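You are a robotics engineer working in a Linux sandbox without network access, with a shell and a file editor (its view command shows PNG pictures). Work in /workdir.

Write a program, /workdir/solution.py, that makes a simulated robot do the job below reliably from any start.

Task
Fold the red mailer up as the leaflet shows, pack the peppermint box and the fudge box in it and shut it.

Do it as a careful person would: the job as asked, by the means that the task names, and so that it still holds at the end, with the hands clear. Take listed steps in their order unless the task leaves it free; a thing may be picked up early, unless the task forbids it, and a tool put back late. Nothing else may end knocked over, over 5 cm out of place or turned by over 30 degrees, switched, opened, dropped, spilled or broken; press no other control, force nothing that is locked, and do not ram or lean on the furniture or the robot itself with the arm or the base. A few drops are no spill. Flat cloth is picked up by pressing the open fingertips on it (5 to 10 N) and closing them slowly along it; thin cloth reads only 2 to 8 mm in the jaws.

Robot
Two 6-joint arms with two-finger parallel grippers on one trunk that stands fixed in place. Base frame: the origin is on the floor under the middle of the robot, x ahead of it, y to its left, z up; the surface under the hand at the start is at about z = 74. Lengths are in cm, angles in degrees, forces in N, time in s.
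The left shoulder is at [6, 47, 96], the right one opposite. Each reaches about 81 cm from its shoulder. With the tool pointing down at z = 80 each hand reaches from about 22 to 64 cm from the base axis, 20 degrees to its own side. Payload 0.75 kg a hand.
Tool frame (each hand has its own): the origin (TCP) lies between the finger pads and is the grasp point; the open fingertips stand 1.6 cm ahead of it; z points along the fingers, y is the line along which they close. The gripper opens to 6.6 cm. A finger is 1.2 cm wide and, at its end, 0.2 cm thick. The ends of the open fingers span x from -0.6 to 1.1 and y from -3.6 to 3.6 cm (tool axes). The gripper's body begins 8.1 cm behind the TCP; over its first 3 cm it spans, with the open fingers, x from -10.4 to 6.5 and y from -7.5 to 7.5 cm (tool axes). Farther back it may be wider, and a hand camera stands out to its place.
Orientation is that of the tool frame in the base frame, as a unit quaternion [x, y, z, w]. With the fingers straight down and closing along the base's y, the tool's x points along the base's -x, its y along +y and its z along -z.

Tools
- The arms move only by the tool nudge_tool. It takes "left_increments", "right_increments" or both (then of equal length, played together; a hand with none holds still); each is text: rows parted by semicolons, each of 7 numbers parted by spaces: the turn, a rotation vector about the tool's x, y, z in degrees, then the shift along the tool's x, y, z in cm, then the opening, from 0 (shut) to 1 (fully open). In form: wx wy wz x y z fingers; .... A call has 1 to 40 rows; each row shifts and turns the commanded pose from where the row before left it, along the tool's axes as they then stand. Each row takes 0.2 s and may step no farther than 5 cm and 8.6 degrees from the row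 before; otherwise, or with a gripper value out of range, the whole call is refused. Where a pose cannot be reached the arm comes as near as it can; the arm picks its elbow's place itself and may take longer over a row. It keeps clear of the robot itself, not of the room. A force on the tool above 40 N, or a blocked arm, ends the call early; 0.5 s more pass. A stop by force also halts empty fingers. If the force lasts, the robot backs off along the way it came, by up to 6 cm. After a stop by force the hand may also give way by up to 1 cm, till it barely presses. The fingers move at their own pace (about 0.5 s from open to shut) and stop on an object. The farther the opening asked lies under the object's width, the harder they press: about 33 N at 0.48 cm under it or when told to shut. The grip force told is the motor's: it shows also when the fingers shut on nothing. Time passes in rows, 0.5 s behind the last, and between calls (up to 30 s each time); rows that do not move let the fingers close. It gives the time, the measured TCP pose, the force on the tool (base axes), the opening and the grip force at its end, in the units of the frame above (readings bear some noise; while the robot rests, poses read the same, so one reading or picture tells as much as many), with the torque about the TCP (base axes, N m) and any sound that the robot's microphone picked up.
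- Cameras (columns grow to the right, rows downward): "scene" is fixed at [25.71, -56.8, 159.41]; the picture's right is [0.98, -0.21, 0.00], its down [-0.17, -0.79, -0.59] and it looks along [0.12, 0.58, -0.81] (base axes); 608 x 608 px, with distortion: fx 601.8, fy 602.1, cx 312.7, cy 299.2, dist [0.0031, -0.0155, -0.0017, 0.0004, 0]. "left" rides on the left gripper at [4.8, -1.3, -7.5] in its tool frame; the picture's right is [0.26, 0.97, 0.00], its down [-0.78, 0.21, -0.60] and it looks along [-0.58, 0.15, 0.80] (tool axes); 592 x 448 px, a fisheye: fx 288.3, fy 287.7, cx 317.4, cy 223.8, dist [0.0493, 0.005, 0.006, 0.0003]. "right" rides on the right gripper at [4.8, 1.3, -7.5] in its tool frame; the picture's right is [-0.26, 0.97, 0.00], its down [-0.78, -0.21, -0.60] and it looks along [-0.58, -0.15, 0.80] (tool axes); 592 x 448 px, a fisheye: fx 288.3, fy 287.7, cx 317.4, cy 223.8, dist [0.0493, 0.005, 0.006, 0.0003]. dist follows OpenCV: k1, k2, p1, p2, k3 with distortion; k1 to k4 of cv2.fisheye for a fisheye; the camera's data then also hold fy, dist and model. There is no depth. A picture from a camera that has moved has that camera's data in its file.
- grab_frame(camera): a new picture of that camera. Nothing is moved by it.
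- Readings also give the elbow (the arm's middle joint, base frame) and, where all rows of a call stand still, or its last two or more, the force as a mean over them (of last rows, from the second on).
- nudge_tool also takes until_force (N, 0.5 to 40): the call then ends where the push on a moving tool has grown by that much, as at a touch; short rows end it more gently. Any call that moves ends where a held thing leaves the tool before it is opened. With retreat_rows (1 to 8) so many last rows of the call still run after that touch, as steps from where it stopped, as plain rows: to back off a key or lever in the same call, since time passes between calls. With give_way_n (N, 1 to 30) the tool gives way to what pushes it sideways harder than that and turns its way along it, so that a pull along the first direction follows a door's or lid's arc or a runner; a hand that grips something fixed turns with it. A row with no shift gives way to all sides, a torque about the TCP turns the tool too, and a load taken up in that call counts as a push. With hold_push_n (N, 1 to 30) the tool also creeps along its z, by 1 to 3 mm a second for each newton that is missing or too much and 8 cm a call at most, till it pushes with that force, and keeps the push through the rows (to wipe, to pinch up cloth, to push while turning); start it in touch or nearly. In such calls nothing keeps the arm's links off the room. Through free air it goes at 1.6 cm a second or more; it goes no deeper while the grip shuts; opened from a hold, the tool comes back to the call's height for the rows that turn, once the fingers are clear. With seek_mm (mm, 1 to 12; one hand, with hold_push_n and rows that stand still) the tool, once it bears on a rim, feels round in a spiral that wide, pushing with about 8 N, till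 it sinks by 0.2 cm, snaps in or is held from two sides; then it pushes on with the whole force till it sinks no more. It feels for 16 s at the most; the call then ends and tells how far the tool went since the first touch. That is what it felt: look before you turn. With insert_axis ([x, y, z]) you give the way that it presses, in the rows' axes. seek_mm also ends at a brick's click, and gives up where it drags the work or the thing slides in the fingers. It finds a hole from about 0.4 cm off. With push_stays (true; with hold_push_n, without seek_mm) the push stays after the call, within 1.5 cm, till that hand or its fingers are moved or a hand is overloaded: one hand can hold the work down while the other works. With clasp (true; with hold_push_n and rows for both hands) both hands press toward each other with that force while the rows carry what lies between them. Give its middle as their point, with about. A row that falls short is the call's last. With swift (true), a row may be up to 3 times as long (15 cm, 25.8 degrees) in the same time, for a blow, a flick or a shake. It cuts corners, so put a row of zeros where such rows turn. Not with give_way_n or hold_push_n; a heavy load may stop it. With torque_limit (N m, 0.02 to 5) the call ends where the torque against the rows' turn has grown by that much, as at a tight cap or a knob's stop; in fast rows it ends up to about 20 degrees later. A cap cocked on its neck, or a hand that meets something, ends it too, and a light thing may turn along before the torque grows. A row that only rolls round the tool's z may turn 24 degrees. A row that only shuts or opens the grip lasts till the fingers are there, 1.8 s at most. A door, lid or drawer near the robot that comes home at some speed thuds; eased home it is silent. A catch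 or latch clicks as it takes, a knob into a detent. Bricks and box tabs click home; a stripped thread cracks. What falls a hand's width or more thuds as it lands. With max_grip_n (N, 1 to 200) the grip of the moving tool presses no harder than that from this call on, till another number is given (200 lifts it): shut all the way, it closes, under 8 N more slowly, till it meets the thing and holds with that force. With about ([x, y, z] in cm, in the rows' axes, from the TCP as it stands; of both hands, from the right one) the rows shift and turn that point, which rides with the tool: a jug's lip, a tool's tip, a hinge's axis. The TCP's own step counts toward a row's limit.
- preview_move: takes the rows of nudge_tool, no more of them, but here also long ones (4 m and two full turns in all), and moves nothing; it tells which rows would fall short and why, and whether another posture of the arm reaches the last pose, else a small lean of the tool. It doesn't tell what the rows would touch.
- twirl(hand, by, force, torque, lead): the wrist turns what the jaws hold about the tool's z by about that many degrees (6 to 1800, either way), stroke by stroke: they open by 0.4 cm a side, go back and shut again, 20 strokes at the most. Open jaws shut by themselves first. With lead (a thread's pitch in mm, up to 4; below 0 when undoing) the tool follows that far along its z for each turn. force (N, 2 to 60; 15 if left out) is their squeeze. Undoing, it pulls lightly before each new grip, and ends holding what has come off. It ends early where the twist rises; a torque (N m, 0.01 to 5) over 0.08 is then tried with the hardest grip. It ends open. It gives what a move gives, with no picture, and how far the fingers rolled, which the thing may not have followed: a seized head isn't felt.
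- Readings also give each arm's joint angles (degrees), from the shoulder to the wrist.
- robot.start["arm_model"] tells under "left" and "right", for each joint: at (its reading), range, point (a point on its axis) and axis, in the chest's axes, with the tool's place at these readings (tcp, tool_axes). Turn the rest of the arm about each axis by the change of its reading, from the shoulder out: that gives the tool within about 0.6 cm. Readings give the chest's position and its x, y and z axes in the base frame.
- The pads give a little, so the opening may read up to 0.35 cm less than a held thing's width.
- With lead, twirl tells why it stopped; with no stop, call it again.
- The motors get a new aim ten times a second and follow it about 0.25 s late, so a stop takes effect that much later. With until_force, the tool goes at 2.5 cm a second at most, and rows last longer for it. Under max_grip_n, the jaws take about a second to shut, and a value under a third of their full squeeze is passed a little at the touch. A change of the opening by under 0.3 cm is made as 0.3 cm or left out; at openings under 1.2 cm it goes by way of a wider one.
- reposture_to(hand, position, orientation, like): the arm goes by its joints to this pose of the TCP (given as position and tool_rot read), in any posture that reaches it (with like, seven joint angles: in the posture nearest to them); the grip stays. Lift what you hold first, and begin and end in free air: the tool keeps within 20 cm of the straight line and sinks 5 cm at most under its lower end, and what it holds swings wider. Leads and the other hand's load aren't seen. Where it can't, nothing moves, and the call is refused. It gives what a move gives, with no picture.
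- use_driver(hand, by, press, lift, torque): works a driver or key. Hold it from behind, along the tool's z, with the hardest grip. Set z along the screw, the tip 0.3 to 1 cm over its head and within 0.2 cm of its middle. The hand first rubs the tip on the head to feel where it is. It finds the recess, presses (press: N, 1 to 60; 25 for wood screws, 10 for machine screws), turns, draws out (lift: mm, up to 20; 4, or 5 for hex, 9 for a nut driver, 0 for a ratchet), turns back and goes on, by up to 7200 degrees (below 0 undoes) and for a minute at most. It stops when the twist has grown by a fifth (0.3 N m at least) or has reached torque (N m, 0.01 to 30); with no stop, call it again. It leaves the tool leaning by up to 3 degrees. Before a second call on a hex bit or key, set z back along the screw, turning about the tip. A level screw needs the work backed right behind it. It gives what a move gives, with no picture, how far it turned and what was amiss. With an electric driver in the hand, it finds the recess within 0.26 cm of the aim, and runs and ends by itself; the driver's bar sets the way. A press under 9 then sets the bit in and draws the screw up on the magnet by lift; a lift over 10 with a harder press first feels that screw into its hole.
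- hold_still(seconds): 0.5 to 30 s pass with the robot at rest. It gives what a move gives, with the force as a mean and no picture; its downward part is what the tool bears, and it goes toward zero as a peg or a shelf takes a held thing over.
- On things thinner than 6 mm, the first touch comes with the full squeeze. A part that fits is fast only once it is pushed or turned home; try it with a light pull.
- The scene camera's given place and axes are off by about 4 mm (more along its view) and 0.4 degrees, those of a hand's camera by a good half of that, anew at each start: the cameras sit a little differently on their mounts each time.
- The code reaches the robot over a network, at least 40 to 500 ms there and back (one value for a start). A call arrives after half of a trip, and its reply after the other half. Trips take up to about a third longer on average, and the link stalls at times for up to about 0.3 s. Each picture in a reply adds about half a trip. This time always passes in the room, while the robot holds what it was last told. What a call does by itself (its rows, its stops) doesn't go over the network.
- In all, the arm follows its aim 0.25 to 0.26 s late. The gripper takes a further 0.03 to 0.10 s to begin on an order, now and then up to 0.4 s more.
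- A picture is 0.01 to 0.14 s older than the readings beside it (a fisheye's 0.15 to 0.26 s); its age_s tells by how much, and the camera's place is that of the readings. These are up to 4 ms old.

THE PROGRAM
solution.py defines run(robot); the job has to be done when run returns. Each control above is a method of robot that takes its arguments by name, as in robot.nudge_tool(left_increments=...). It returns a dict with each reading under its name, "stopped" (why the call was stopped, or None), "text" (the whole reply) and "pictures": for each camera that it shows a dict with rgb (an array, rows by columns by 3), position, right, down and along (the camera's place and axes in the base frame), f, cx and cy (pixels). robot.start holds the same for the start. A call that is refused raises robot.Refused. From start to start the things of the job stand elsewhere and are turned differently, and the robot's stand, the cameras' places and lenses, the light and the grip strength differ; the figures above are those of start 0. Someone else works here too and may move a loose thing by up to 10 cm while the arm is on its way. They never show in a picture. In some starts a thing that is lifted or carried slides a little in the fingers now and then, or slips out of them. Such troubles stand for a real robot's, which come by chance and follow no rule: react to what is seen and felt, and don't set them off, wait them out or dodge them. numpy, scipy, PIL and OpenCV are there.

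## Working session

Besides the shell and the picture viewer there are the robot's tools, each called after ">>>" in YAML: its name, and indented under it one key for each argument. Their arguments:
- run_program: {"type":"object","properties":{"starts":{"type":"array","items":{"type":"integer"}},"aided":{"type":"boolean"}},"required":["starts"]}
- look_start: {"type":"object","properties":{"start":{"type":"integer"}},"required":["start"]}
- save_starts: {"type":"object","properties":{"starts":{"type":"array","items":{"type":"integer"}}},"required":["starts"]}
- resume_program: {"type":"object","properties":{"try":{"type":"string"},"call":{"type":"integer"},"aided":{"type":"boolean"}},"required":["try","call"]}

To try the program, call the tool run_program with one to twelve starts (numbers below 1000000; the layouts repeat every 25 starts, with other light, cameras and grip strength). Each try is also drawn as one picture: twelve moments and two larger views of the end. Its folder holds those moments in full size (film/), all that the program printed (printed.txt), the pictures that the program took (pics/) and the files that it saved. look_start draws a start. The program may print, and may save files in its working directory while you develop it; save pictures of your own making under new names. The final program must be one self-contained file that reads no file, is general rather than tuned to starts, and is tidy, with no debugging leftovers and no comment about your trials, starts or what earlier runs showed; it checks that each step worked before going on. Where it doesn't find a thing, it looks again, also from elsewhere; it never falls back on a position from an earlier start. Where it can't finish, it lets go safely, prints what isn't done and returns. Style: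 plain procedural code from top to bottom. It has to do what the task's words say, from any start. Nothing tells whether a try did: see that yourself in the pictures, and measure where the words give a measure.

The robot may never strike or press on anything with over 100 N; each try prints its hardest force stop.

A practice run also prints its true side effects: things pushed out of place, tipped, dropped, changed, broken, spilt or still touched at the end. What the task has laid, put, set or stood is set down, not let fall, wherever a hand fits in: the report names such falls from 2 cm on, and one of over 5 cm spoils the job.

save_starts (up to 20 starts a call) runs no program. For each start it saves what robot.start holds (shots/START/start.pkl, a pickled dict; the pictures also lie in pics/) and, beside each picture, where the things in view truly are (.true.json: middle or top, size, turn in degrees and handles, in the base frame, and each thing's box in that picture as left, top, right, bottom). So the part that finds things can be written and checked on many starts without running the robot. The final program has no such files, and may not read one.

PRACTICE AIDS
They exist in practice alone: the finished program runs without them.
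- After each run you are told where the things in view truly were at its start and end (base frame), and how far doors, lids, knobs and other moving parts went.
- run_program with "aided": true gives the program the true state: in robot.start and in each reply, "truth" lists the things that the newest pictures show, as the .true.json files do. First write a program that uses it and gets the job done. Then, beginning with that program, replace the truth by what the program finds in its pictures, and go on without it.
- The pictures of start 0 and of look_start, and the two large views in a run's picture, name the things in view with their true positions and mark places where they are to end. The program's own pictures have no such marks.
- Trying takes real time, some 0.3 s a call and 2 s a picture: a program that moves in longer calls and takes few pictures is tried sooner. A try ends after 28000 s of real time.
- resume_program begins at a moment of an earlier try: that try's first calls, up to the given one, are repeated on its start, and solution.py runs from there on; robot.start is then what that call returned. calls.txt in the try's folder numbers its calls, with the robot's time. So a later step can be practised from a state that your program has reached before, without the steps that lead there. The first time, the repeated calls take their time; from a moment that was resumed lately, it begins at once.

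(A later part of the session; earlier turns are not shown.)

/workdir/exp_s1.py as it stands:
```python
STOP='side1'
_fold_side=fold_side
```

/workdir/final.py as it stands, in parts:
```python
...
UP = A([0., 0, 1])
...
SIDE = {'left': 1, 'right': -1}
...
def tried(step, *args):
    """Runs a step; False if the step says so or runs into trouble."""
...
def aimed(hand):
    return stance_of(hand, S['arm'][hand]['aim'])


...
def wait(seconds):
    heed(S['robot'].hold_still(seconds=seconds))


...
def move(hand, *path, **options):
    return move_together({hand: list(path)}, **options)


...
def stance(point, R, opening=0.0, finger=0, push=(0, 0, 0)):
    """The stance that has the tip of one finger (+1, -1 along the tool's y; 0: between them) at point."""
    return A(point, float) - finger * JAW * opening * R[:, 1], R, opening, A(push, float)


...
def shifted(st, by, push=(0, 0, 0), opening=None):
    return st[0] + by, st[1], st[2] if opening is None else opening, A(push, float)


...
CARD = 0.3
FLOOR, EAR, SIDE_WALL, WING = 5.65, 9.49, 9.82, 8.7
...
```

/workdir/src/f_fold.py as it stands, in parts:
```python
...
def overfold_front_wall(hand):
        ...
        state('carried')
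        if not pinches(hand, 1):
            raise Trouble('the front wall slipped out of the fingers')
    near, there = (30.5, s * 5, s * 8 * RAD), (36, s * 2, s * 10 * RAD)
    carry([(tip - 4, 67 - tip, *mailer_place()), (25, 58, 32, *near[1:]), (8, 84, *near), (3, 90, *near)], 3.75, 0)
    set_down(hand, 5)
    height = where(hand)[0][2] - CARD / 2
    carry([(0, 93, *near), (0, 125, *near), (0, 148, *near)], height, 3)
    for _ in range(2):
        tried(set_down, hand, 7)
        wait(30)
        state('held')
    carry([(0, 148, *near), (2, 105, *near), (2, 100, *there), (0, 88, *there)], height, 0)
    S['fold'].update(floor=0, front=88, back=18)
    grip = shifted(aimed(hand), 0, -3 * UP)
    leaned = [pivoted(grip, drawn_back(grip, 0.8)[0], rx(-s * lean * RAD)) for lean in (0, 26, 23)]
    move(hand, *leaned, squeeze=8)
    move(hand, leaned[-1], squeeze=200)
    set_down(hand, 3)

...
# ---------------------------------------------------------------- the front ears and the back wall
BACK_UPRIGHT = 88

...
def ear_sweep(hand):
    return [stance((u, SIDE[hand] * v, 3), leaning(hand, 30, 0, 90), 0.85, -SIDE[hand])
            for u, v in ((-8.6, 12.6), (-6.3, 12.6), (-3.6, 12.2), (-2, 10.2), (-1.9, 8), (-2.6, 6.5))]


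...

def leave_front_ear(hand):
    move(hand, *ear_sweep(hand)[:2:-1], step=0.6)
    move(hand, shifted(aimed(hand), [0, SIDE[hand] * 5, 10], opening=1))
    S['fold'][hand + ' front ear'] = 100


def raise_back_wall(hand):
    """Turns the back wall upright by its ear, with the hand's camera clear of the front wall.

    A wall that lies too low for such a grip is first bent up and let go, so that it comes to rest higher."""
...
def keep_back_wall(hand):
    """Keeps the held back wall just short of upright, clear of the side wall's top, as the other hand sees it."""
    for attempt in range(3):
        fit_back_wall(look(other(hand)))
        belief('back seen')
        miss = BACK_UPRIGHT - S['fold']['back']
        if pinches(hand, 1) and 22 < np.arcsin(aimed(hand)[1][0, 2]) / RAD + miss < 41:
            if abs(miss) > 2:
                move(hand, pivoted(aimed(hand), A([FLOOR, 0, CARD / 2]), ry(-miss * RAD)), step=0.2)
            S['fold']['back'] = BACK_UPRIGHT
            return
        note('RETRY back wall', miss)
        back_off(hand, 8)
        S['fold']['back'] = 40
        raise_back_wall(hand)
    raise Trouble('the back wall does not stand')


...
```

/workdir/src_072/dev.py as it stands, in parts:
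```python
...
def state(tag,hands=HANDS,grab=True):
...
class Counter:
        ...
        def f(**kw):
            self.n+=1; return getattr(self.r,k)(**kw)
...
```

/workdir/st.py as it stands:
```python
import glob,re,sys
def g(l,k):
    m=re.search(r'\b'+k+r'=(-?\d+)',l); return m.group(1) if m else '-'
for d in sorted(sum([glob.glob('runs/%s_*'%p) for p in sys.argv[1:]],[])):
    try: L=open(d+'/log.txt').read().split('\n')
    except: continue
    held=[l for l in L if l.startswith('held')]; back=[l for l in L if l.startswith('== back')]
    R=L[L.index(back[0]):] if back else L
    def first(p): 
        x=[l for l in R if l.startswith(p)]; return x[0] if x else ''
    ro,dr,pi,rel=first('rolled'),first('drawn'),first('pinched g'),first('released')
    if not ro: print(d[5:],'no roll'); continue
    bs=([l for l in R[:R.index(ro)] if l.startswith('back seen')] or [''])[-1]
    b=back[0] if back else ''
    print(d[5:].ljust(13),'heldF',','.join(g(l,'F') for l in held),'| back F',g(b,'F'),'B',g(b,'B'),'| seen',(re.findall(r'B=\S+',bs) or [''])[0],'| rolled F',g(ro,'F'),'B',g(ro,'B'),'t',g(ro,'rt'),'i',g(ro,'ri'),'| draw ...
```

>>> run_program:
  starts: [109,15,9,18,20,8]
  aided: true

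```text
start 109: the program ran to its end; ended at 939 s after 321 calls; force stops 0; side effects: none; picture: runs/079_start109/film.png
truly, at the start (base frame, cm): red mailer middle [31.9, 6.9, 74.1], turned -83.0 degrees; peppermint box middle [38.8, 36.2, 74.8], turned 104.0 degrees; red mailer inside top [32.3, 6.9, 74.3], turned -83.0 degrees; fudge box middle [29.4, -35.4, 74.9], turned -71.0 degrees; red mailer right wall top middle [33.9, -9.5, 74.1], turned to 0.0 degrees (shut 90.0, open 0.0); red mailer right outer wall middle [33.5, -6.1, 74.1], turned to -0.0 degrees (shut 90.0, open 0.0); red mailer right inner wall middle [34.3, -12.9, 74.1], turned to 0.0 degrees (shut 90.0, open 0.0); red mailer right back ear middle [41.9, -4.0, 74.1], turned to 0.0 degrees (shut 90.0, open 0.0); red mailer right front ear middle [24.7, -6.1, 74.1], turned to -0.0 degrees (shut 90.0, open 0.0); red mailer left wall top middle [30.0, 23.2, 74.1], turned to 0.0 degrees (shut 90.0, open 0.0); red mailer left inner wall middle [29.6, 26.6, 74.1], turned to 0.0 degrees (shut 90.0, open 0.0); red mailer left outer wall middle [30.4, 19.8, 74.1], turned to -0.0 degrees (shut 90.0, open 0.0); red mailer left back ear middle [39.1, 19.8, 74.1], turned to 0.0 degrees (shut 90.0, open 0.0); red mailer right lid wing middle [50.6, -2.0, 74.1], turned to 0.0 degrees (shut 90.0, open 0.0); red mailer back wall middle [40.7, 7.9, 74.1], turned to -0.0 degrees (shut 90.0, open 0.0); red mailer left front ear middle [21.9, 17.8, 74.1], turned to -0.0 degrees (shut 90.0, open 0.0)
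truly, at the end (base frame, cm): red mailer middle [30.2, 5.2, 75.0], turned -81.0 degrees; peppermint box middle [48.3, 42.5, 74.8], turned -84.0 degrees; red mailer inside top [30.6, 5.2, 75.1], turned -81.0 degrees; fudge box middle [49.5, -41.4, 74.9], turned -84.0 degrees; red mailer left inner wall middle [27.2, 24.8, 75.1], turned to -0.0 degrees (shut 90.0, open 0.0); red mailer left wall top middle [27.7, 21.5, 75.0], turned to -0.0 degrees (shut 90.0, open 0.0); red mailer left front ear middle [22.6, 16.1, 78.8], turned to -9.2 degrees (shut 90.0, open 0.0); red mailer left outer wall middle [28.2, 18.0, 75.0], turned to 0.6 degrees (shut 90.0, open 0.0); red mailer left back ear middle [37.3, 15.5, 76.6], turned to 99.3 degrees (shut 90.0, open 0.0); red mailer right inner wall middle [33.3, -14.5, 75.0], turned to -0.1 degrees (shut 90.0, open 0.0); red mailer right wall top middle [32.8, -11.1, 75.0], turned to -0.0 degrees (shut 90.0, open 0.0); red mailer right front ear middle [26.2, -7.6, 78.8], turned to -9.2 degrees (shut 90.0, open 0.0); red mailer left lid wing middle [45.8, 18.7, 74.2], turned to 0.4 degrees (shut 90.0, open 0.0); red mailer right outer wall middle [32.2, -7.7, 75.0], turned to -0.0 degrees (shut 90.0, open 0.0); red mailer front wall middle [24.8, 4.3, 78.9], turned to 83.7 degrees (shut 90.0, open 0.0); red mailer back wall middle [38.9, 6.5, 74.2], turned to 8.4 degrees (shut 90.0, open 0.0)
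truly, parts that move: red mailer right wall top turns from 90 (shut) to 0 (open) degrees: 0 at the start, 0 to 0.1 on the way, -0 at the end; red mailer right outer wall turns from 90 (shut) to 0 (open) degrees: -0 at the start, -0 to 2.2 on the way, -0 at the end; red mailer right inner wall turns from 90 (shut) to 0 (open) degrees: 0 at the start, -0.1 to 0 on the way, -0.1 at the end; red mailer right back ear turns from 90 (shut) to 0 (open) degrees: 0 at the start, -0.1 to 172 on the way, 90.2 at the end; red mailer right front ear turns from 90 (shut) to 0 (open) degrees: -0 at the start, -21.1 to -0 on the way, -9.2 at the end; red mailer left wall top turns from 90 (shut) to 0 (open) degrees: 0 at the start, 0 to 0.2 on the way, -0 at the end; red mailer left inner wall turns from 90 (shut) to 0 (open) degrees: 0 at the start, 0 to 0.1 on the way, -0 at the end; red mailer left outer wall turns from 90 (shut) to 0 (open) degrees: -0 at the start, -0 to 1.3 on the way, 0.6 at the end

start 15: the program ran to its end; ended at 931 s after 316 calls; force stops 0; side effects: none; picture: runs/079_start15/film.png
truly, at the start (base frame, cm): red mailer middle [35.5, -8.2, 74.1], turned -69.0 degrees; peppermint box middle [45.2, 34.8, 74.8], turned -130.0 degrees; red mailer inside top [35.9, -8.1, 74.3], turned -69.0 degrees; fudge box middle [52.9, -36.2, 74.9], turned 13.0 degrees; red mailer right outer wall middle [40.2, -20.3, 74.1], turned to -0.0 degrees (shut 90.0, open 0.0); red mailer right wall top middle [41.5, -23.6, 74.1], turned to 0.0 degrees (shut 90.0, open 0.0); red mailer right front ear middle [31.8, -22.5, 74.1], turned to -0.0 degrees (shut 90.0, open 0.0); red mailer right back ear middle [47.9, -16.2, 74.1], turned to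 0.0 degrees (shut 90.0, open 0.0); red mailer right inner wall middle [42.8, -26.8, 74.1], turned to 0.0 degrees (shut 90.0, open 0.0); red mailer front wall middle [27.3, -11.4, 74.1], turned to 0.0 degrees (shut 90.0, open 0.0); red mailer back wall middle [43.7, -5.0, 74.1], turned to -0.0 degrees (shut 90.0, open 0.0); red mailer right lid wing middle [55.8, -12.1, 74.1], turned to 0.0 degrees (shut 90.0, open 0.0); red mailer left wall top middle [29.5, 7.1, 74.1], turned to 0.0 degrees (shut 90.0, open 0.0); red mailer left inner wall middle [28.2, 10.3, 74.1], turned to 0.0 degrees (shut 90.0, open 0.0); red mailer lid middle [51.8, -1.8, 74.1], turned to -0.0 degrees (shut 90.0, open 0.0); red mailer left outer wall middle [30.8, 3.9, 74.1], turned to -0.0 degrees (shut 90.0, open 0.0)
truly, at the end (base frame, cm): red mailer middle [30.4, 4.3, 76.4], turned -82.0 degrees; peppermint box middle [49.1, 41.3, 74.8], turned 111.0 degrees; red mailer inside top [30.8, 4.4, 76.4], turned -82.0 degrees; fudge box middle [52.9, -36.2, 74.9], turned 13.0 degrees; red mailer left inner wall middle [27.8, 24.0, 76.5], turned to -0.1 degrees (shut 90.0, open 0.0); red mailer left wall top middle [28.2, 20.6, 76.4], turned to -0.1 degrees (shut 90.0, open 0.0); red mailer left front ear middle [24.0, 15.5, 81.6], turned to -8.3 degrees (shut 90.0, open 0.0); red mailer left outer wall middle [28.7, 17.2, 76.4], turned to 0.4 degrees (shut 90.0, open 0.0); red mailer right inner wall middle [33.1, -15.4, 76.4], turned to -0.1 degrees (shut 90.0, open 0.0); red mailer left back ear middle [37.3, 14.4, 76.7], turned to 99.5 degrees (shut 90.0, open 0.0); red mailer right front ear middle [27.3, -8.2, 81.6], turned to -8.3 degrees (shut 90.0, open 0.0); red mailer right wall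 top middle [32.7, -12.0, 76.4], turned to -0.1 degrees (shut 90.0, open 0.0); red mailer left lid wing middle [45.8, 17.5, 74.2], turned to 0.0 degrees (shut 90.0, open 0.0); red mailer right outer wall middle [32.2, -8.6, 76.4], turned to 0.2 degrees (shut 90.0, open 0.0); red mailer front wall middle [26.0, 3.7, 81.7], turned to 80.6 degrees (shut 90.0, open 0.0); red mailer back wall middle [38.7, 5.4, 74.2], turned to 23.5 degrees (shut 90.0, open 0.0)
truly, parts that move: red mailer right outer wall turns from 90 (shut) to 0 (open) degrees: -0 at the start, -0 to 2.3 on the way, 0.2 at the end; red mailer right wall top turns from 90 (shut) to 0 (open) degrees: 0 at the start, -0.1 to 0 on the way, -0.1 at the end; red mailer right front ear turns from 90 (shut) to 0 (open) degrees: -0 at the start, -20.1 to -0 on the way, -8.3 at the end; red mailer right back ear turns from 90 (shut) to 0 (open) degrees: 0 at the start, -0.1 to 172 on the way, 89.8 at the end; red mailer right inner wall turns from 90 (shut) to 0 (open) degrees: 0 at the start, -0.1 to 0 on the way, -0.1 at the end; red mailer front wall turns from 90 (shut) to 0 (open) degrees: 0 at the start, 0 to 145.2 on the way, 80.6 at the end; red mailer back wall turns from 90 (shut) to 0 (open) degrees: -0 at the start, -0.1 to 85.2 on the way, 23.5 at the end; red mailer right lid wing turns from 90 (shut) to 0 (open) degrees: 0 at the start, 0 to 0.1 on the way, 0.1 at the end

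start 9: the program ran to its end; ended at 916 s after 320 calls; force stops 0; side effects: none; picture: runs/079_start9/film.png
truly, at the start (base frame, cm): red mailer middle [31.9, 6.9, 74.1], turned -83.0 degrees; peppermint box middle [38.8, 36.2, 74.8], turned 104.0 degrees; red mailer inside top [32.3, 6.9, 74.3], turned -83.0 degrees; fudge box middle [29.4, -35.4, 74.9], turned -71.0 degrees; red mailer right inner wall middle [34.3, -12.9, 74.1], turned to 0.0 degrees (shut 90.0, open 0.0); red mailer right wall top middle [33.9, -9.5, 74.1], turned to 0.0 degrees (shut 90.0, open 0.0); red mailer right back ear middle [41.9, -4.0, 74.1], turned to 0.0 degrees (shut 90.0, open 0.0); red mailer right outer wall middle [33.5, -6.1, 74.1], turned to -0.0 degrees (shut 90.0, open 0.0); red mailer right lid wing middle [50.6, -2.0, 74.1], turned to 0.0 degrees (shut 90.0, open 0.0); red mailer right front ear middle [24.7, -6.1, 74.1], turned to -0.0 degrees (shut 90.0, open 0.0); red mailer left back ear middle [39.1, 19.8, 74.1], turned to 0.0 degrees (shut 90.0, open 0.0); red mailer back wall middle [40.7, 7.9, 74.1], turned to -0.0 degrees (shut 90.0, open 0.0); red mailer left inner wall middle [29.6, 26.6, 74.1], turned to 0.0 degrees (shut 90.0, open 0.0); red mailer left wall top middle [30.0, 23.2, 74.1], turned to 0.0 degrees (shut 90.0, open 0.0); red mailer left lid wing middle [48.0, 19.9, 74.1], turned to 0.0 degrees (shut 90.0, open 0.0); red mailer left outer wall middle [30.4, 19.8, 74.1], turned to -0.0 degrees (shut 90.0, open 0.0)
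truly, at the end (base frame, cm): red mailer middle [30.4, 5.5, 75.2], turned -82.0 degrees; peppermint box middle [48.5, 42.3, 74.8], turned -83.0 degrees; red mailer inside top [30.8, 5.6, 75.3], turned -82.0 degrees; fudge box middle [49.6, -41.1, 74.9], turned -84.0 degrees; red mailer left inner wall middle [27.5, 25.2, 75.2], turned to -0.3 degrees (shut 90.0, open 0.0); red mailer left wall top middle [28.0, 21.8, 75.3], turned to -0.2 degrees (shut 90.0, open 0.0); red mailer left front ear middle [23.2, 16.5, 79.3], turned to -8.6 degrees (shut 90.0, open 0.0); red mailer left outer wall middle [28.5, 18.4, 75.2], turned to 0.2 degrees (shut 90.0, open 0.0); red mailer left back ear middle [37.5, 15.7, 76.7], turned to 99.3 degrees (shut 90.0, open 0.0); red mailer right inner wall middle [33.3, -14.2, 75.3], turned to 0.2 degrees (shut 90.0, open 0.0); red mailer right wall top middle [32.8, -10.8, 75.2], turned to 0.2 degrees (shut 90.0, open 0.0); red mailer right front ear middle [26.6, -7.1, 79.3], turned to -8.6 degrees (shut 90.0, open 0.0); red mailer left lid wing middle [46.0, 18.9, 74.3], turned to 0.5 degrees (shut 90.0, open 0.0); red mailer front wall middle [25.3, 4.8, 79.4], turned to 86.9 degrees (shut 90.0, open 0.0); red mailer right outer wall middle [32.2, -7.4, 75.2], turned to 0.0 degrees (shut 90.0, open 0.0); red mailer back wall middle [39.0, 6.8, 74.2], turned to 12.3 degrees (shut 90.0, open 0.0)
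truly, parts that move: red mailer right inner wall turns from 90 (shut) to 0 (open) degrees: 0 at the start, 0 to 0.6 on the way, 0.2 at the end; red mailer right wall top turns from 90 (shut) to 0 (open) degrees: 0 at the start, 0 to 0.7 on the way, 0.2 at the end; red mailer right back ear turns from 90 (shut) to 0 (open) degrees: 0 at the start, 0 to 172 on the way, 88.9 at the end; red mailer right outer wall turns from 90 (shut) to 0 (open) degrees: -0 at the start, -0 to 2.2 on the way, 0 at the end; red mailer right lid wing turns from 90 (shut) to 0 (open) degrees: 0 at the start, 0 to 0.1 on the way, 0 at the end; red mailer right front ear turns from 90 (shut) to 0 (open) degrees: -0 at the start, -20.7 to -0 on the way, -8.6 at the end; red mailer left back ear turns from 90 (shut) to 0 (open) degrees: 0 at the start, 0 to 172 on the way, 99.3 at the end; red mailer back wall turns from 90 (shut) to 0 (open) degrees: -0 at the start, -0 to 82.1 on the way, 12.3 at the end

start 18: the program ran to its end; ended at 840 s after 316 calls; force stops 0; side effects: none; picture: runs/079_start18/film.png
truly, at the start (base frame, cm): red mailer middle [26.7, 2.4, 74.1], turned -66.0 degrees; peppermint box middle [47.8, 40.5, 74.8], turned 7.0 degrees; red mailer inside top [27.1, 2.6, 74.3], turned -66.0 degrees; fudge box middle [52.3, -30.0, 74.9], turned 149.0 degrees; red mailer left lid wing middle [38.3, 19.6, 74.1], turned to 0.0 degrees (shut 90.0, open 0.0); red mailer left back ear middle [29.8, 16.9, 74.1], turned to 0.0 degrees (shut 90.0, open 0.0); red mailer right outer wall middle [32.0, -9.5, 74.1], turned to -0.0 degrees (shut 90.0, open 0.0); red mailer right front ear middle [23.7, -12.1, 74.1], turned to -0.0 degrees (shut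 90.0, open 0.0); red mailer right wall top middle [33.4, -12.7, 74.1], turned to 0.0 degrees (shut 90.0, open 0.0); red mailer right inner wall middle [34.8, -15.8, 74.1], turned to 0.0 degrees (shut 90.0, open 0.0); red mailer lid middle [42.7, 9.5, 74.1], turned to -0.0 degrees (shut 90.0, open 0.0); red mailer front wall middle [18.7, -1.1, 74.1], turned to 0.0 degrees (shut 90.0, open 0.0); red mailer right back ear middle [39.5, -5.0, 74.1], turned to 0.0 degrees (shut 90.0, open 0.0); red mailer left wall top middle [20.1, 17.5, 74.1], turned to 0.0 degrees (shut 90.0, open 0.0); red mailer left outer wall middle [21.5, 14.3, 74.1], turned to -0.0 degrees (shut 90.0, open 0.0); red mailer left inner wall middle [18.7, 20.6, 74.1], turned to 0.0 degrees (shut 90.0, open 0.0)
truly, at the end (base frame, cm): red mailer middle [30.5, 4.7, 75.8], turned -82.0 degrees; peppermint box middle [47.8, 40.5, 74.8], turned 7.0 degrees; red mailer inside top [30.9, 4.7, 75.8], turned -82.0 degrees; fudge box middle [48.9, -41.8, 74.9], turned 113.0 degrees; red mailer left inner wall middle [27.9, 24.4, 75.9], turned to 0.6 degrees (shut 90.0, open 0.0); red mailer left wall top middle [28.3, 21.0, 75.8], turned to 0.6 degrees (shut 90.0, open 0.0); red mailer left front ear middle [23.5, 15.8, 80.5], turned to -11.2 degrees (shut 90.0, open 0.0); red mailer left outer wall middle [28.8, 17.6, 75.8], turned to 0.3 degrees (shut 90.0, open 0.0); red mailer right inner wall middle [33.2, -15.1, 75.9], turned to -0.2 degrees (shut 90.0, open 0.0); red mailer left back ear middle [37.6, 14.8, 76.7], turned to 99.0 degrees (shut 90.0, open 0.0); red mailer right wall top middle [32.7, -11.7, 75.8], turned to -0.2 degrees (shut 90.0, open 0.0); red mailer right front ear middle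 [26.7, -7.9, 80.5], turned to -11.2 degrees (shut 90.0, open 0.0); red mailer left lid wing middle [46.1, 17.9, 74.2], turned to 0.1 degrees (shut 90.0, open 0.0); red mailer right outer wall middle [32.2, -8.2, 75.8], turned to 0.6 degrees (shut 90.0, open 0.0); red mailer front wall middle [25.6, 4.0, 80.5], turned to 81.1 degrees (shut 90.0, open 0.0); red mailer back wall middle [39.0, 5.8, 74.2], turned to 17.0 degrees (shut 90.0, open 0.0)
truly, parts that move: red mailer left lid wing turns from 90 (shut) to 0 (open) degrees: 0 at the start, 0 to 0.2 on the way, 0.1 at the end; red mailer left back ear turns from 90 (shut) to 0 (open) degrees: 0 at the start, -0.1 to 172 on the way, 99 at the end; red mailer right outer wall turns from 90 (shut) to 0 (open) degrees: -0 at the start, -0 to 2.1 on the way, 0.6 at the end; red mailer right front ear turns from 90 (shut) to 0 (open) degrees: -0 at the start, -23.9 to -0 on the way, -11.2 at the end; red mailer right wall top turns from 90 (shut) to 0 (open) degrees: 0 at the start, -0.4 to 0 on the way, -0.2 at the end; red mailer right inner wall turns from 90 (shut) to 0 (open) degrees: 0 at the start, -0.3 to 0 on the way, -0.2 at the end; red mailer lid turns from 90 (shut) to 0 (open) degrees: -0 at the start, -0.8 to 2.5 on the way, -0 at the end; red mailer front wall turns from 90 (shut) to 0 (open) degrees: 0 at the start, 0 to 146.5 on the way, 81.1 at the end

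start 20: the program ran to its end; ended at 824 s after 305 calls; force stops 1, the hardest at 44 N; side effects: none; picture: runs/079_start20/film.png
truly, at the start (base frame, cm): red mailer middle [29.0, -4.7, 74.1], turned -75.0 degrees; peppermint box middle [33.4, 33.4, 74.8], turned 53.0 degrees; red mailer inside top [29.4, -4.6, 74.3], turned -75.0 degrees; fudge box middle [29.1, -46.6, 74.9], turned 76.0 degrees; red mailer left back ear middle [34.3, 9.1, 74.1], turned to 0.0 degrees (shut 90.0, open 0.0); red mailer left outer wall middle [25.7, 7.9, 74.1], turned to -0.0 degrees (shut 90.0, open 0.0); red mailer left wall top middle [24.8, 11.2, 74.1], turned to 0.0 degrees (shut 90.0, open 0.0); red mailer left lid wing middle [43.1, 10.4, 74.1], turned to 0.0 degrees (shut 90.0, open 0.0); red mailer right inner wall middle [34.1, -24.0, 74.1], turned to 0.0 degrees (shut 90.0, open 0.0); red mailer left inner wall middle [23.9, 14.5, 74.1], turned to 0.0 degrees (shut 90.0, open 0.0); red mailer right wall top middle [33.2, -20.7, 74.1], turned to 0.0 degrees (shut 90.0, open 0.0); red mailer back wall middle [37.5, -2.5, 74.1], turned to -0.0 degrees (shut 90.0, open 0.0); red mailer right outer wall middle [32.3, -17.3, 74.1], turned to -0.0 degrees (shut 90.0, open 0.0); red mailer right back ear middle [40.4, -14.1, 74.1], turned to 0.0 degrees (shut 90.0, open 0.0); red mailer lid middle [45.9, -0.3, 74.1], turned to -0.0 degrees (shut 90.0, open 0.0); red mailer left front ear middle [17.6, 4.7, 74.1], turned to -0.0 degrees (shut 90.0, open 0.0)
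truly, at the end (base frame, cm): red mailer middle [30.2, 4.5, 75.7], turned -82.0 degrees; peppermint box middle [49.0, 41.6, 74.8], turned -75.0 degrees; red mailer inside top [30.6, 4.6, 75.7], turned -82.0 degrees; fudge box middle [29.1, -46.6, 74.9], turned 76.0 degrees; red mailer left inner wall middle [27.5, 24.3, 75.8], turned to -0.0 degrees (shut 90.0, open 0.0); red mailer left wall top middle [28.0, 20.9, 75.7], turned to 0.0 degrees (shut 90.0, open 0.0); red mailer left front ear middle [23.4, 15.7, 80.2], turned to -7.9 degrees (shut 90.0, open 0.0); red mailer left outer wall middle [28.4, 17.4, 75.7], turned to 0.5 degrees (shut 90.0, open 0.0); red mailer right inner wall middle [32.9, -15.2, 75.7], turned to -0.0 degrees (shut 90.0, open 0.0); red mailer left back ear middle [37.3, 14.7, 76.7], turned to 99.1 degrees (shut 90.0, open 0.0); red mailer right wall top middle [32.4, -11.8, 75.7], turned to -0.0 degrees (shut 90.0, open 0.0); red mailer right front ear middle [26.6, -8.0, 80.3], turned to -7.9 degrees (shut 90.0, open 0.0); red mailer left lid wing middle [45.8, 17.8, 74.2], turned to 0.3 degrees (shut 90.0, open 0.0); red mailer right outer wall middle [31.9, -8.4, 75.7], turned to 0.0 degrees (shut 90.0, open 0.0); red mailer front wall middle [25.3, 3.9, 80.3], turned to 84.5 degrees (shut 90.0, open 0.0); red mailer back wall middle [38.7, 5.7, 74.2], turned to 15.8 degrees (shut 90.0, open 0.0)
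truly, parts that move: red mailer left back ear turns from 90 (shut) to 0 (open) degrees: 0 at the start, 0 to 172 on the way, 99.1 at the end; red mailer left outer wall turns from 90 (shut) to 0 (open) degrees: -0 at the start, -0 to 2 on the way, 0.5 at the end; red mailer left wall top turns from 90 (shut) to 0 (open) degrees: 0 at the start, -0.1 to 0 on the way, 0 at the end; red mailer left lid wing turns from 90 (shut) to 0 (open) degrees: 0 at the start, 0 to 0.3 on the way, 0.3 at the end; red mailer right inner wall turns from 90 (shut) to 0 (open) degrees: 0 at the start, 0 to 0 on the way, -0 at the end; red mailer left inner wall turns from 90 (shut) to 0 (open) degrees: 0 at the start, -0.1 to 0 on the way, -0 at the end; red mailer right wall top turns from 90 (shut) to 0 (open) degrees: 0 at the start, 0 to 0 on the way, -0 at the end; red mailer back wall turns from 90 (shut) to 0 (open) degrees: -0 at the start, -0.1 to 84.1 on the way, 15.8 at the end
Hindered: an arm was blocked.

start 8: the program ran to its end; ended at 927 s after 308 calls; force stops 0; side effects: none; picture: runs/079_start8/film.png
truly, at the start (base frame, cm): red mailer middle [33.4, -6.8, 74.1], turned -93.0 degrees; peppermint box middle [28.7, 28.8, 74.8], turned -50.0 degrees; red mailer inside top [33.8, -6.8, 74.3], turned -93.0 degrees; fudge box middle [24.2, -44.9, 74.9], turned -22.0 degrees; red mailer left outer wall middle [34.1, 6.2, 74.1], turned to -0.0 degrees (shut 90.0, open 0.0); red mailer left wall top middle [34.3, 9.7, 74.1], turned to 0.0 degrees (shut 90.0, open 0.0); red mailer left inner wall middle [34.5, 13.1, 74.1], turned to 0.0 degrees (shut 90.0, open 0.0); red mailer left back ear middle [42.7, 4.7, 74.1], turned to 0.0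 degrees (shut 90.0, open 0.0); red mailer left front ear middle [25.4, 5.7, 74.1], turned to -0.0 degrees (shut 90.0, open 0.0); red mailer back wall middle [42.2, -7.3, 74.1], turned to -0.0 degrees (shut 90.0, open 0.0); red mailer front wall middle [24.6, -6.3, 74.1], turned to 0.0 degrees (shut 90.0, open 0.0); red mailer left lid wing middle [51.5, 3.2, 74.1], turned to 0.0 degrees (shut 90.0, open 0.0); red mailer right wall top middle [32.4, -23.2, 74.1], turned to 0.0 degrees (shut 90.0, open 0.0); red mailer right inner wall middle [32.2, -26.6, 74.1], turned to 0.0 degrees (shut 90.0, open 0.0); red mailer right outer wall middle [32.6, -19.7, 74.1], turned to -0.0 degrees (shut 90.0, open 0.0); red mailer right back ear middle [41.4, -19.2, 74.1], turned to 0.0 degrees (shut 90.0, open 0.0)
truly, at the end (base frame, cm): red mailer middle [30.2, 4.1, 76.6], turned -82.0 degrees; peppermint box middle [48.9, 41.5, 74.8], turned -94.0 degrees; red mailer inside top [30.6, 4.2, 76.6], turned -82.0 degrees; fudge box middle [48.3, -42.5, 74.9], turned 86.0 degrees; red mailer left inner wall middle [27.6, 23.8, 76.7], turned to -0.0 degrees (shut 90.0, open 0.0); red mailer left wall top middle [28.0, 20.4, 76.6], turned to 0.0 degrees (shut 90.0, open 0.0); red mailer left front ear middle [24.0, 15.4, 82.0], turned to -5.7 degrees (shut 90.0, open 0.0); red mailer left outer wall middle [28.4, 17.0, 76.6], turned to 0.4 degrees (shut 90.0, open 0.0); red mailer right inner wall middle [32.8, -15.6, 76.6], turned to -0.1 degrees (shut 90.0, open 0.0); red mailer left back ear middle [37.0, 14.2, 76.7], turned to 99.5 degrees (shut 90.0, open 0.0); red mailer right front ear middle [27.2, -8.4, 82.0], turned to -5.7 degrees (shut 90.0, open 0.0); red mailer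 right wall top middle [32.3, -12.2, 76.6], turned to -0.1 degrees (shut 90.0, open 0.0); red mailer left lid wing middle [45.5, 17.3, 74.2], turned to 0.0 degrees (shut 90.0, open 0.0); red mailer right outer wall middle [31.9, -8.8, 76.6], turned to 0.0 degrees (shut 90.0, open 0.0); red mailer front wall middle [25.9, 3.5, 82.0], turned to 79.2 degrees (shut 90.0, open 0.0); red mailer back wall middle [38.4, 5.2, 74.2], turned to 25.8 degrees (shut 90.0, open 0.0)
truly, parts that move: red mailer left outer wall turns from 90 (shut) to 0 (open) degrees: -0 at the start, -0 to 3.6 on the way, 0.4 at the end; red mailer left wall top turns from 90 (shut) to 0 (open) degrees: 0 at the start, 0 to 0 on the way, 0 at the end; red mailer left inner wall turns from 90 (shut) to 0 (open) degrees: 0 at the start, 0 to 0 on the way, -0 at the end; red mailer left back ear turns from 90 (shut) to 0 (open) degrees: 0 at the start, -0.1 to 171.4 on the way, 99.5 at the end; red mailer left front ear turns from 90 (shut) to 0 (open) degrees: -0 at the start, -16.7 to 0.2 on the way, -5.7 at the end; red mailer back wall turns from 90 (shut) to 0 (open) degrees: -0 at the start, -0.3 to 84.2 on the way, 25.8 at the end; red mailer front wall turns from 90 (shut) to 0 (open) degrees: 0 at the start, 0 to 143.9 on the way, 79.2 at the end; red mailer left lid wing turns from 90 (shut) to 0 (open) degrees: 0 at the start, 0 to 0.1 on the way, 0 at the end
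Hindered: the left arm cannot take the posture needed.
```

```bash
cd /workdir; for d in runs/079_*; do echo $d; grep -E '^(REST|X|RETRY|held)' $d/log.txt | cut -c1-200; done
```

```text
runs/079_start109
held M(0.8,-0.0,0.1,y1,t0) B=15 F=145 lbe=100 lfe=-21 rbe=90 rfe=-21 |l -1.8,0.9,2.2 e0.1,-0.1,0.0 f11 w0.20 |r 4.6,-35.1,12.5 e0.1,-0.1,0.8 f1 
REST 148 (30, 30) 0 [145.2, 145.1] -> 85.1 83.0 height 3.44
held M(2.1,0.3,0.9,y-1,t7) B=16 F=137 lbe=100 lfe=-9 rbe=90 rfe=-9 |l -2.8,1.4,1.9 e0.4,-0.1,0.1 f1 w0.20 |r 4.6,-35.1,12.6 e0.2,-0.1,0.9 f1 
REST 148 (30,) 0 [137.1] -> 100.4 100.4 height 2.02
held M(4.8,-1.2,0.1,y1,t0) B=15 F=139 lbe=100 lfe=-11 rbe=90 rfe=-11 |l -0.1,-0.3,0.7 e0.2,-0.1,0.0 f10 w0.20 |r 4.6,-35.1,12.6 e0.2,-0.1,0.9 f1 
REST 148 (30, 30, 30, 30) 0 [137.7, 136.2, 138.9, 138.9] -> 84.5 84.4 height 1.11
held M(2.6,-0.1,0.6,y0,t4) B=9 F=138 lbe=99 lfe=-10 lo=1 rbe=90 rfe=-10 ro=1 |l -2.3,1.0,1.4 e0.4,-0.1,-0.1 f7 w0.20 |r -2.4,-5.0,2.0 e-0.6,-0.1,-1.3 f3 
REST 148 (30,) 8 [137.7] -> 98.2 98.2 height 1.37
held M(2.7,0.0,0.2,y0,t0) F=143 lbe=99 lfe=-16 rbe=90 rfe=-16 |l -1.1,0.9,1.5 e0.5,-0.1,-0.1 f8 w0.20 |r -2.9,-5.4,0.8 e-0.8,-0.4,-1.8 f6 
REST 148 (30,) 14 [142.6] -> 86.6 86.6 height 2.05
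runs/079_start15
held M(0.8,-1.3,0.1,y-1,t0) B=20 F=142 lbe=100 lfe=-15 rbe=90 rfe=-15 |l -1.9,0.5,2.3 e0.1,-0.3,0.1 f2 w0.17 |r 5.3,-36.1,12.5 e0.3,0.0,0.7 f2 
REST 148 (30, 30) 0 [145.1, 142.1] -> 85.1 83.3 height 3.65
held M(1.5,-0.4,0.6,y-2,t5) B=19 F=138 lbe=100 lfe=-11 lo=1 rbe=90 rfe=-11 ro=1 |l -3.5,1.5,1.5 e-0.0,0.1,-0.1 f3 w0.19 |r 5.3,-36.1,12.6 e0.3,0.0,0.9 f0 
REST 148 (30,) 0 [138.3] -> 79.0 79.0 height 2.33
held M(0.1,0.6,0.2,y-3,t0) B=20 F=133 lbe=100 lfe=-8 rbe=90 rfe=-8 |l -5.0,2.5,0.6 e-0.1,0.2,0.1 f4 w0.17 |r 5.3,-36.1,12.6 e0.3,0.0,0.9 f0 
REST 148 (30, 30, 30, 30) 0 [130.1, 131.6, 133.3, 132.9] -> 85.6 85.5 height 1.07
held M(2.2,-2.7,1.6,y2,t15) B=20 F=124 lbe=100 lfe=-8 rbe=90 rfe=-8 ro=1 |l -2.8,-1.2,3.4 e0.3,-0.4,0.4 f3 w0.17 |r -3.1,-5.7,3.5 e-0.4,-0.6,-0.2 f2 
REST 148 (30,) 8 [123.6] -> 83.9 83.9 height 0.90
held M(1.9,-2.7,1.5,y2,t14) B=22 F=124 lbe=100 lfe=-8 rbe=90 rfe=-8 ro=1 |l -3.1,-1.1,3.3 e0.3,-0.6,0.5 f3 w0.17 |r -3.6,-6.0,3.0 e-0.7,-0.9,-0.7 f1 
REST 148 (30,) 14 [123.6] -> 83.0 83.0 height 1.06
runs/079_start18
held M(0.6,-0.1,0.1,y0,t0) B=7 F=146 lbe=100 lfe=-24 rbe=90 rfe=-24 |l -2.2,1.1,1.8 e0.1,-0.1,-0.0 f17 w0.19 |r 5.6,-35.8,12.6 e0.3,-0.2,0.8 f1 
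REST 148 (30, 30) 0 [146.2, 146.5] -> 87.6 87.6 height 3.28
held M(2.4,-0.5,0.1,y-2,t0) B=12 F=139 lbe=99 lfe=-12 rbe=90 rfe=-12 |l -2.4,0.9,0.7 e0.2,-0.2,0.0 f6 w0.19 |r -3.7,-6.4,0.4 e-0.8,-0.8,-1.4 f7 
REST 148 (30,) 8 [139.4] -> 87.4 87.4 height 1.36
held M(2.3,-1.9,0.2,y-2,t1) B=7 F=139 lbe=99 lfe=-14 rbe=90 rfe=-14 |l -2.9,-0.4,0.5 e0.2,-0.4,-0.2 f7 w0.19 |r -3.7,-6.9,0.4 e-1.4,-1.5,-2.6 f6 
REST 148 (30,) 14 [139.3] -> 85.1 84.4 height 1.15
held M(2.8,-3.8,0.1,y-5,t0) B=17 F=138 lbe=99 lfe=-12 rbe=90 rfe=-12 |l -1.6,-1.9,0.9 e0.2,-0.3,0.0 f9 w0.19 |r -4.4,-6.3,0.4 e-1.1,-0.9,-1.8 f9 
REST 148 (30, 30, 30) 14 [140.8, 139.7, 138.3] -> 84.8 84.8 height 1.40
runs/079_start20
RETRY grasp an arm was blocked
RETRY grasp
held M(1.0,-1.2,0.1,y-1,t0) B=20 F=144 lbe=100 lfe=-19 rbe=89 rfe=-19 |l -1.1,0.7,2.3 e0.3,-0.2,0.0 f13 w0.20 |r 5.6,-35.9,12.8 e0.1,-0.1,1.1 f2 
REST 148 (30, 30) 0 [144.7, 144.4] -> 85.0 83.0 height 3.60
held M(2.7,-1.3,0.3,y-2,t1) B=9 F=139 lbe=99 lfe=-11 rbe=89 rfe=-11 |l -1.9,0.7,0.7 e0.3,-0.2,-0.3 f10 w0.22 |r -2.3,-6.3,1.3 e-0.5,-0.8,-1.3 f4 
REST 148 (30,) 8 [139.0] -> 100.5 100.5 height 2.23
held M(1.3,-1.1,0.1,y-2,t0) B=9 F=144 lbe=99 lfe=-18 rbe=89 rfe=-18 |l -2.2,0.7,1.4 e0.1,-0.1,-0.0 f11 w0.20 |r -3.2,-5.8,1.3 e-0.9,-0.3,-0.9 f13 
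REST 148 (30,) 14 [144.1] -> 86.5 86.5 height 2.02
held M(4.0,-2.8,0.1,y-1,t0) B=13 F=128 lbe=99 lfe=-8 rbe=89 rfe=-8 |l -0.9,-0.9,0.5 e0.2,-0.1,-0.3 f10 w0.20 |r -3.5,-5.9,0.5 e-0.8,-1.2,-2.6 f1 
REST 148 (30, 30, 30) 14 [124.5, 124.3, 128.1] -> 86.5 86.5 height 0.80
runs/079_start8
held M(0.7,-0.1,0.1,y-4,t0) B=22 F=143 lbe=100 lfe=-16 rbe=90 rfe=-16 |l -1.5,1.6,2.3 e0.2,-0.0,0.0 f10 w0.19 |r 4.1,-35.9,12.6 e-0.3,0.1,0.9 f1 
REST 148 (30, 30) 0 [143.9, 143.0] -> 84.1 82.4 height 3.52
held M(3.1,-0.2,0.2,y-7,t1) B=22 F=138 lbe=100 lfe=-8 rbe=90 rfe=-8 |l -1.4,2.0,0.6 e0.3,0.1,-0.4 f7 w0.22 |r -2.6,-6.1,1.0 e-0.5,-0.8,-1.5 f2 
REST 148 (30,) 8 [137.6] -> 82.9 82.9 height 1.96
held M(2.1,-1.2,0.5,y-4,t4) B=21 F=136 lbe=100 lfe=-6 rbe=90 rfe=-6 ro=1 |l -2.8,0.8,1.1 e0.3,-0.2,-0.1 f4 w0.19 |r -3.5,-5.7,0.8 e-1.0,-0.9,-2.3 f5 
REST 148 (30,) 14 [135.6] -> 85.9 85.9 height 0.97
RETRY set_down the left arm cannot take the posture needed
held M(3.5,-1.8,0.2,y-8,t1) B=24 F=136 lbe=100 lfe=-6 rbe=90 rfe=-6 |l -1.3,0.8,0.6 e0.2,-0.1,-0.2 f6 w0.19 |r -3.2,-5.4,0.7 e-0.8,-1.2,-2.7 f1 
REST 148 (30, 30, 30) 14 [135.2, 135.9, 136.1] -> 86.0 85.9 height 0.82
runs/079_start9
held M(0.9,0.4,0.1,y0,t0) B=13 F=145 lbe=100 lfe=-20 rbe=89 rfe=-20 |l -1.7,1.1,2.3 e0.0,-0.0,0.0 f8 w0.18 |r 4.4,-35.1,12.6 e0.1,-0.0,0.8 f3 
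REST 148 (30, 30) 0 [145.4, 144.7] -> 85.2 83.4 height 3.66
held M(2.2,0.7,0.6,y-1,t5) B=5 F=140 lbe=100 lfe=-13 lo=1 rbe=89 rfe=-13 ro=1 |l -2.6,1.6,1.7 e0.3,0.0,-0.2 f12 w0.20 |r 4.4,-35.1,12.7 e0.1,-0.0,0.9 f1 
REST 148 (30,) 0 [139.9] -> 103.4 103.4 height 2.42
held M(4.4,0.6,0.5,y-1,t2) B=13 F=134 lbe=99 lfe=-9 rbe=89 rfe=-9 |l -0.3,1.6,1.4 e0.7,-0.0,-0.0 f1 w0.19 |r 4.4,-35.1,12.7 e0.1,-0.1,1.0 f1 
REST 148 (30, 30, 30, 30) 0 [137.9, 136.3, 134.8, 133.7] -> 85.7 85.7 height 1.25
held M(1.3,0.5,0.7,y-1,t5) B=11 F=137 lbe=99 lfe=-9 lo=1 rbe=89 rfe=-9 ro=1 |l -3.6,1.6,1.7 e0.2,0.0,-0.1 f8 w0.20 |r -2.5,-6.2,3.7 e-0.4,-0.8,-0.1 f3 
REST 148 (30,) 8 [137.3] -> 85.0 85.0 height 1.05
held M(1.3,0.3,0.8,y-1,t6) B=6 F=140 lbe=99 lfe=-14 lo=1 rbe=89 rfe=-14 ro=1 |l -3.5,1.5,1.9 e0.1,0.0,-0.0 f10 w0.20 |r -2.6,-6.7,3.3 e-0.6,-0.9,-0.5 f1 
REST 148 (30,) 14 [140.4] -> 103.4 103.4 height 1.42
```

```bash
cd /workdir; python3 - <<'E'
import glob,re
def g(l,k):
    m=re.search(r'\b'+k+r'=(-?\d+)',l); return m.group(1) if m else '-'
for d in sorted(glob.glob('runs/07[1246]_*')):
    L=open(d+'/log.txt').read().split('\n')
    try:
        i=[k for k,l in enumerate(L) if l.startswith('held')][0]; j=[k for k,l in enumerate(L) if l.startswith('== back')][0]
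    except: continue
    out=[]
    for l in L[i:j+1]:
        if l.startswith(('held','carried','== front','swept','clamped','pinched','back up','back bent','== back')):
            m=re.search(r't(\d+)\)',l); f=re.search(r'\|l .*? f(\d+)',l)
            out.append('%s %s%s'%(l.replace('== ','=').replace('back ','b')[:3],g(l,'F'),('(t%s)'%m.group(1) if m and int(m.group(1))>1 else ''))+(' f%s B%s'%(f.group(1),g(l,'B')) if l.startswith('held') else ''))
    print(d[5:].ljust(13),' | '.join(out))
E
```

```text
071_start17   hel 145 f14 B16 | hel 144 f15 B20 | car 87 | =fr 87 | swe 87 | cla 87 | pin 90 | bbe 92(t2) | pin 90 | bup 90 | =bd 84
071_start19   hel 146 f14 B4 | hel 146 f12 B4 | car 88 | =fr 87 | swe 87 | cla 87 | pin 89 | bbe 90 | pin 90 | bup 90 | =bd 84
071_start24   hel 142 f11 B16 | hel 142 f10 B22 | car 88(t2) | =fr 89 | swe 89 | cla 89 | pin 89 | bbe 89 | pin 89 | bup 89 | =bd 82
071_start30   hel 143 f4 B15 | hel 142 f5 B20 | car 87 | =fr 88 | swe 87 | cla 87 | pin 89 | bbe 90 | pin 89 | bup 90 | =bd 83
071_start35   hel 145 f8 B16 | hel 142 f1 B22 | car 88 | =fr 88 | swe 88 | cla 88 | pin 89 | bbe 92(t2) | pin 90 | bup 90 | =bd 85
071_start37   hel 146 f13 B4 | hel 146 f15 B6 | car 88 | =fr 87 | swe 87 | cla 88 | pin 89 | bbe 90 | pin 91 | bup 90 | =bd 85
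071_start43   hel 145 f11 B6 | hel 146 f16 B7 | car 87 | =fr 88 | swe 88 | cla 88 | pin 89 | bbe 89 | pin 89 | bup 89 | =bd 82
071_start46   hel 145 f12 B9 | hel 145 f13 B11 | car 88 | =fr 87 | swe 87 | cla 87 | pin 89 | bbe 90 | pin 90 | bup 90 | =bd 85
071_start6    hel 145 f11 B7 | hel 146 f16 B7 | car 88 | =fr 87 | swe 87 | cla 87 | pin 89 | bbe 92(t2) | pin 90 | bup 90 | =bd 85
071_start7    hel 145 f13 B14 | hel 145 f11 B17 | car 88 | =fr 88 | swe 88 | cla 88 | pin 90 | bbe 91 | pin 90 | bup 92 | =bd 84
071_start8    hel 142 f3 B22 | hel 140 f3 B24 | car 87 | =fr 86 | swe 86 | cla 86 | pin 88 | bbe 90 | pin 89 | bup 90 | =bd 83
071_start9    hel 145 f11 B8 | hel 145 f11 B9 | car 88 | =fr 88 | swe 88 | cla 88 | pin 89 | bbe 89 | pin 89 | bup 89 | =bd 82
072_start10   hel 145 f14 B15 | hel 146 f15 B16 | car 89 | =fr 88 | swe 88 | cla 88 | pin 89 | bbe 91(t2) | pin 89 | bup 90 | =bd 85
072_start12   hel 146 f12 B6 | hel 146 f13 B6 | car 88 | =fr 88 | swe 88 | cla 87 | pin 88 | bbe 91(t3) | pin 89 | bup 89 | =bd 84
072_start14   hel 142 f4 B19 | hel 141 f5 B19 | car 87 | =fr 86 | swe 86 | cla 86 | pin 89 | bbe 92(t2) | pin 90 | bup 90 | =bd 83
072_start15   hel 145 f11 B9 | hel 145 f14 B10 | car 88 | =fr 87 | swe 87 | cla 87 | pin 88 | bbe 89 | pin 90 | bup 89 | =bd 82
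072_start18   hel 141(t3) f4 B25 | hel 142 f4 B24 | car 86(t2) | =fr 87(t2) | swe 87(t2) | cla 88(t2) | pin 89 | bup 90 | =bd 82
072_start19   hel 146 f14 B7 | hel 146 f15 B10 | car 88 | =fr 88 | swe 88 | cla 88 | pin 90 | bbe 91 | pin 90 | bup 90 | =bd 85
072_start20   hel 145 f9 B9 | hel 144 f4 B14 | car 88 | =fr 88 | swe 87 | cla 88 | pin 90 | bbe 92(t2) | pin 91 | bup 90 | =bd 85
072_start21   hel 143 f3 B18 | hel 142 f3 B20 | car 88 | =fr 88 | swe 88 | cla 88 | pin 90 | bbe 90 | pin 90 | bup 90 | =bd 83
072_start24   hel 144 f11 B10 | hel 145 f12 B13 | car 88 | =fr 88 | swe 88 | cla 88 | pin 89 | bbe 90 | pin 90 | bup 90 | =bd 85
072_start5    hel 143 f5 B14 | hel 142 f4 B16 | car 88 | =fr 87 | swe 87 | cla 88 | pin 89 | bbe 89 | pin 90 | bup 90 | =bd 83
072_start7    hel 144 f14 B15 | hel 144 f12 B20 | car 88(t3) | =fr 88 | swe 87 | cla 88 | pin 89 | bbe 90 | pin 89 | bup 89 | =bd 82
072_start8    hel 144 f2 B16 | hel 142 f5 B19 | car 88 | =fr 88 | swe 88 | cla 88 | pin 89 | bbe 90 | pin 90 | bup 90 | =bd 82
074_start15   hel 141 f2 B24 | hel 138 f1 B25 | car 88(t2) | =fr 88 | swe 88 | cla 88 | pin 89 | bup 89 | =bd 83
074_start18   hel 146 f14 B6 | hel 146 f14 B7 | car 88 | =fr 87 | swe 87 | cla 87 | pin 90 | bbe 91 | pin 91 | bup 91 | =bd 84
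074_start21   hel 146 f14 B9 | hel 146 f16 B11 | car 88 | =fr 87 | swe 87 | cla 87 | pin 88 | bbe 89 | pin 89 | bup 89 | =bd 84
076_start104  hel 146 f17 B6 | hel 146 f17 B11 | car 88 | =fr 87 | swe 87 | cla 87 | pin 89 | bbe 91 | pin 90 | bup 90 | =bd 84
076_start106  hel 143 f3 B17 | hel 142 f1 B19 | car 88 | =fr 87 | swe 87 | cla 87 | pin 89 | bbe 90 | pin 90 | bup 90 | =bd 83
076_start109  hel 142 f3 B10 | hel 141 f3 B10 | car 88 | =fr 86 | swe 86 | cla 87 | pin 88 | bbe 89 | pin 89 | bup 88 | =bd 81
```

```bash
cd /workdir; cp -r src src_076; python3 - <<'E'
p='src/f_fold.py'; s=open(p).read()
s=s.replace('''    for _ in range(2):
        tried(set_down, hand, 7)
        wait(30)
''','''    for force in (8, 11):
        tried(move, hand, shifted(aimed(hand), 0, -force * UP))
        wait(30)
''')
s=s.replace('BACK_UPRIGHT = 88','BACK_UPRIGHT = 86')
s=s.replace('if abs(miss) > 2:','if abs(miss) > 1.2:')
s=s.replace('''def leave_front_ear(hand):
    move(hand, *ear_sweep(hand)[:2:-1], step=0.6)
    move(hand, shifted(aimed(hand), [0, SIDE[hand] * 5, 10], opening=1))
''','''def leave_front_ear(hand):
    """Lets a clamped ear spring back along the inner finger, while the outer one keeps the front wall upright."""
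    s, R = SIDE[hand], ear_sweep(hand)[0][1]
    for v, opening in ((6.5, 0.48), (8, 0.59), (10.2, 0.58)):
        move(hand, stance((-FLOOR - CARD / 2, s * v, 3), R, opening, s), step=0.3)
        state('leaving')
    move(hand, shifted(aimed(hand), [-1, s * 5, 10], opening=1))
    state('left')
''')
open(p,'w').write(s)
E
./mk.sh exp_s1.py; python3 fake.py 2>&1 | tail -20
```

```text
sweets  t=   0  apart 0.0 
layout  t=  20  l: lo[10  2 28 -6] hi[41 48 83 50] jump4 plat11.2 r: lo[12  2 30 -5] hi[50 45 90 50] jump3 plat13.0 apart 11.6 tried
ear1    t=  79  l: lo[ 22   6  36 -37] hi[48 79 60 43] jump4 plat14.0 r: lo[12 20 34 24] hi[ 40  28  49 124] jump5 plat13.1 apart 2.7 lay_ear_over
ear2    t= 138  l: lo[22 17 43 35] hi[ 51  21  57 131] jump5 plat13.8 r: lo[ 12   7  32 -50] hi[38 84 52 39] jump4 plat13.4 apart 2.5 lay_ear_over
front   t= 304  l: lo[ 22 -31  17 -50] hi[ 63  48  97 128] jump5 plat2.4 r: lo[ 14 -86  36  20] hi[ 57  21 104 148] jump5 plat1.6 apart 3.9 swing_back_wall
back    t= 387  l: lo[ 18 -50  21 -40] hi[ 55  22  96 109] jump4 plat4.3 r: lo[ 9 13 27 24] hi[34 63 89 92] jump4 plat3.4 apart 3.6 sweep_and_clamp
side1   t= 554  l: lo[ 22 -42  36  45] hi[ 46  13  86 102] jump4 plat8.0 r: lo[  10  -26   25 -147] hi[ 40  72  58 157] jump5 plat6.5 apart 2.1 roll_side_again
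ear4    t= 597  l: lo[  8 -39  28  72] hi[36 61 54 98] jump5 plat4.7 r: lo[  12  -18   44 -126] hi[38 17 52 31] jump5 plat5.9 apart 4.0 back_off
side2   t= 744  l: lo[  12  -25   26 -146] hi[ 42  70  59 155] jump5 plat8.2 r: lo[  31  -18   37 -104] hi[  34  -17   44 -103] jump4 plat5.7 apart 2.1 roll_side_again
setout  t= 758  l: lo[-17   0  50  29] hi[13 18 69 35] jump1 plat10.9 r: lo[ -17  -18   45 -120] hi[38  0 69 29] jump5 plat5.9 apart 10.3 stand_by
pack1   t= 802  l: lo[-17 -29  30 -45] hi[ 53   8  69 102] jump5 plat10.8 r: lo[-17   0  50 -48] hi[26 85 69 29] jump4 plat10.9 apart 4.6 lay_in
pack2   t= 844  l: lo[-17   0  50 -48] hi[26 85 69 29] jump4 plat10.9 r: lo[-17 -25  31 -88] hi[51  8 69 51] jump5 plat10.5 apart 4.8 set_grip
flap    t= 912  l: lo[ -16    1   28 -107] hi[ 45 150  84 126] jump5 plat4.5 r: lo[-15 -52  39 -82] hi[34 -2 68 24] jump4 plat3.2 apart 3.4 push_front_wall
wings   t= 970  l: lo[ 14  68  48 -37] hi[ 41 127  63  65] jump4 plat12.7 r: lo[ 10 -52  39 -83] hi[41 81 63 65] jump4 plat3.2 apart 10.2 sweep_and_clamp
shut    t=1208  l: lo[ -1 -97  18 -82] hi[46 88 87 56] jump5 plat2.1 r: lo[-17   0  49 -51] hi[26 88 69 53] jump5 plat10.8 apart 13.0 press_lid
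RETRY back wall -2
```

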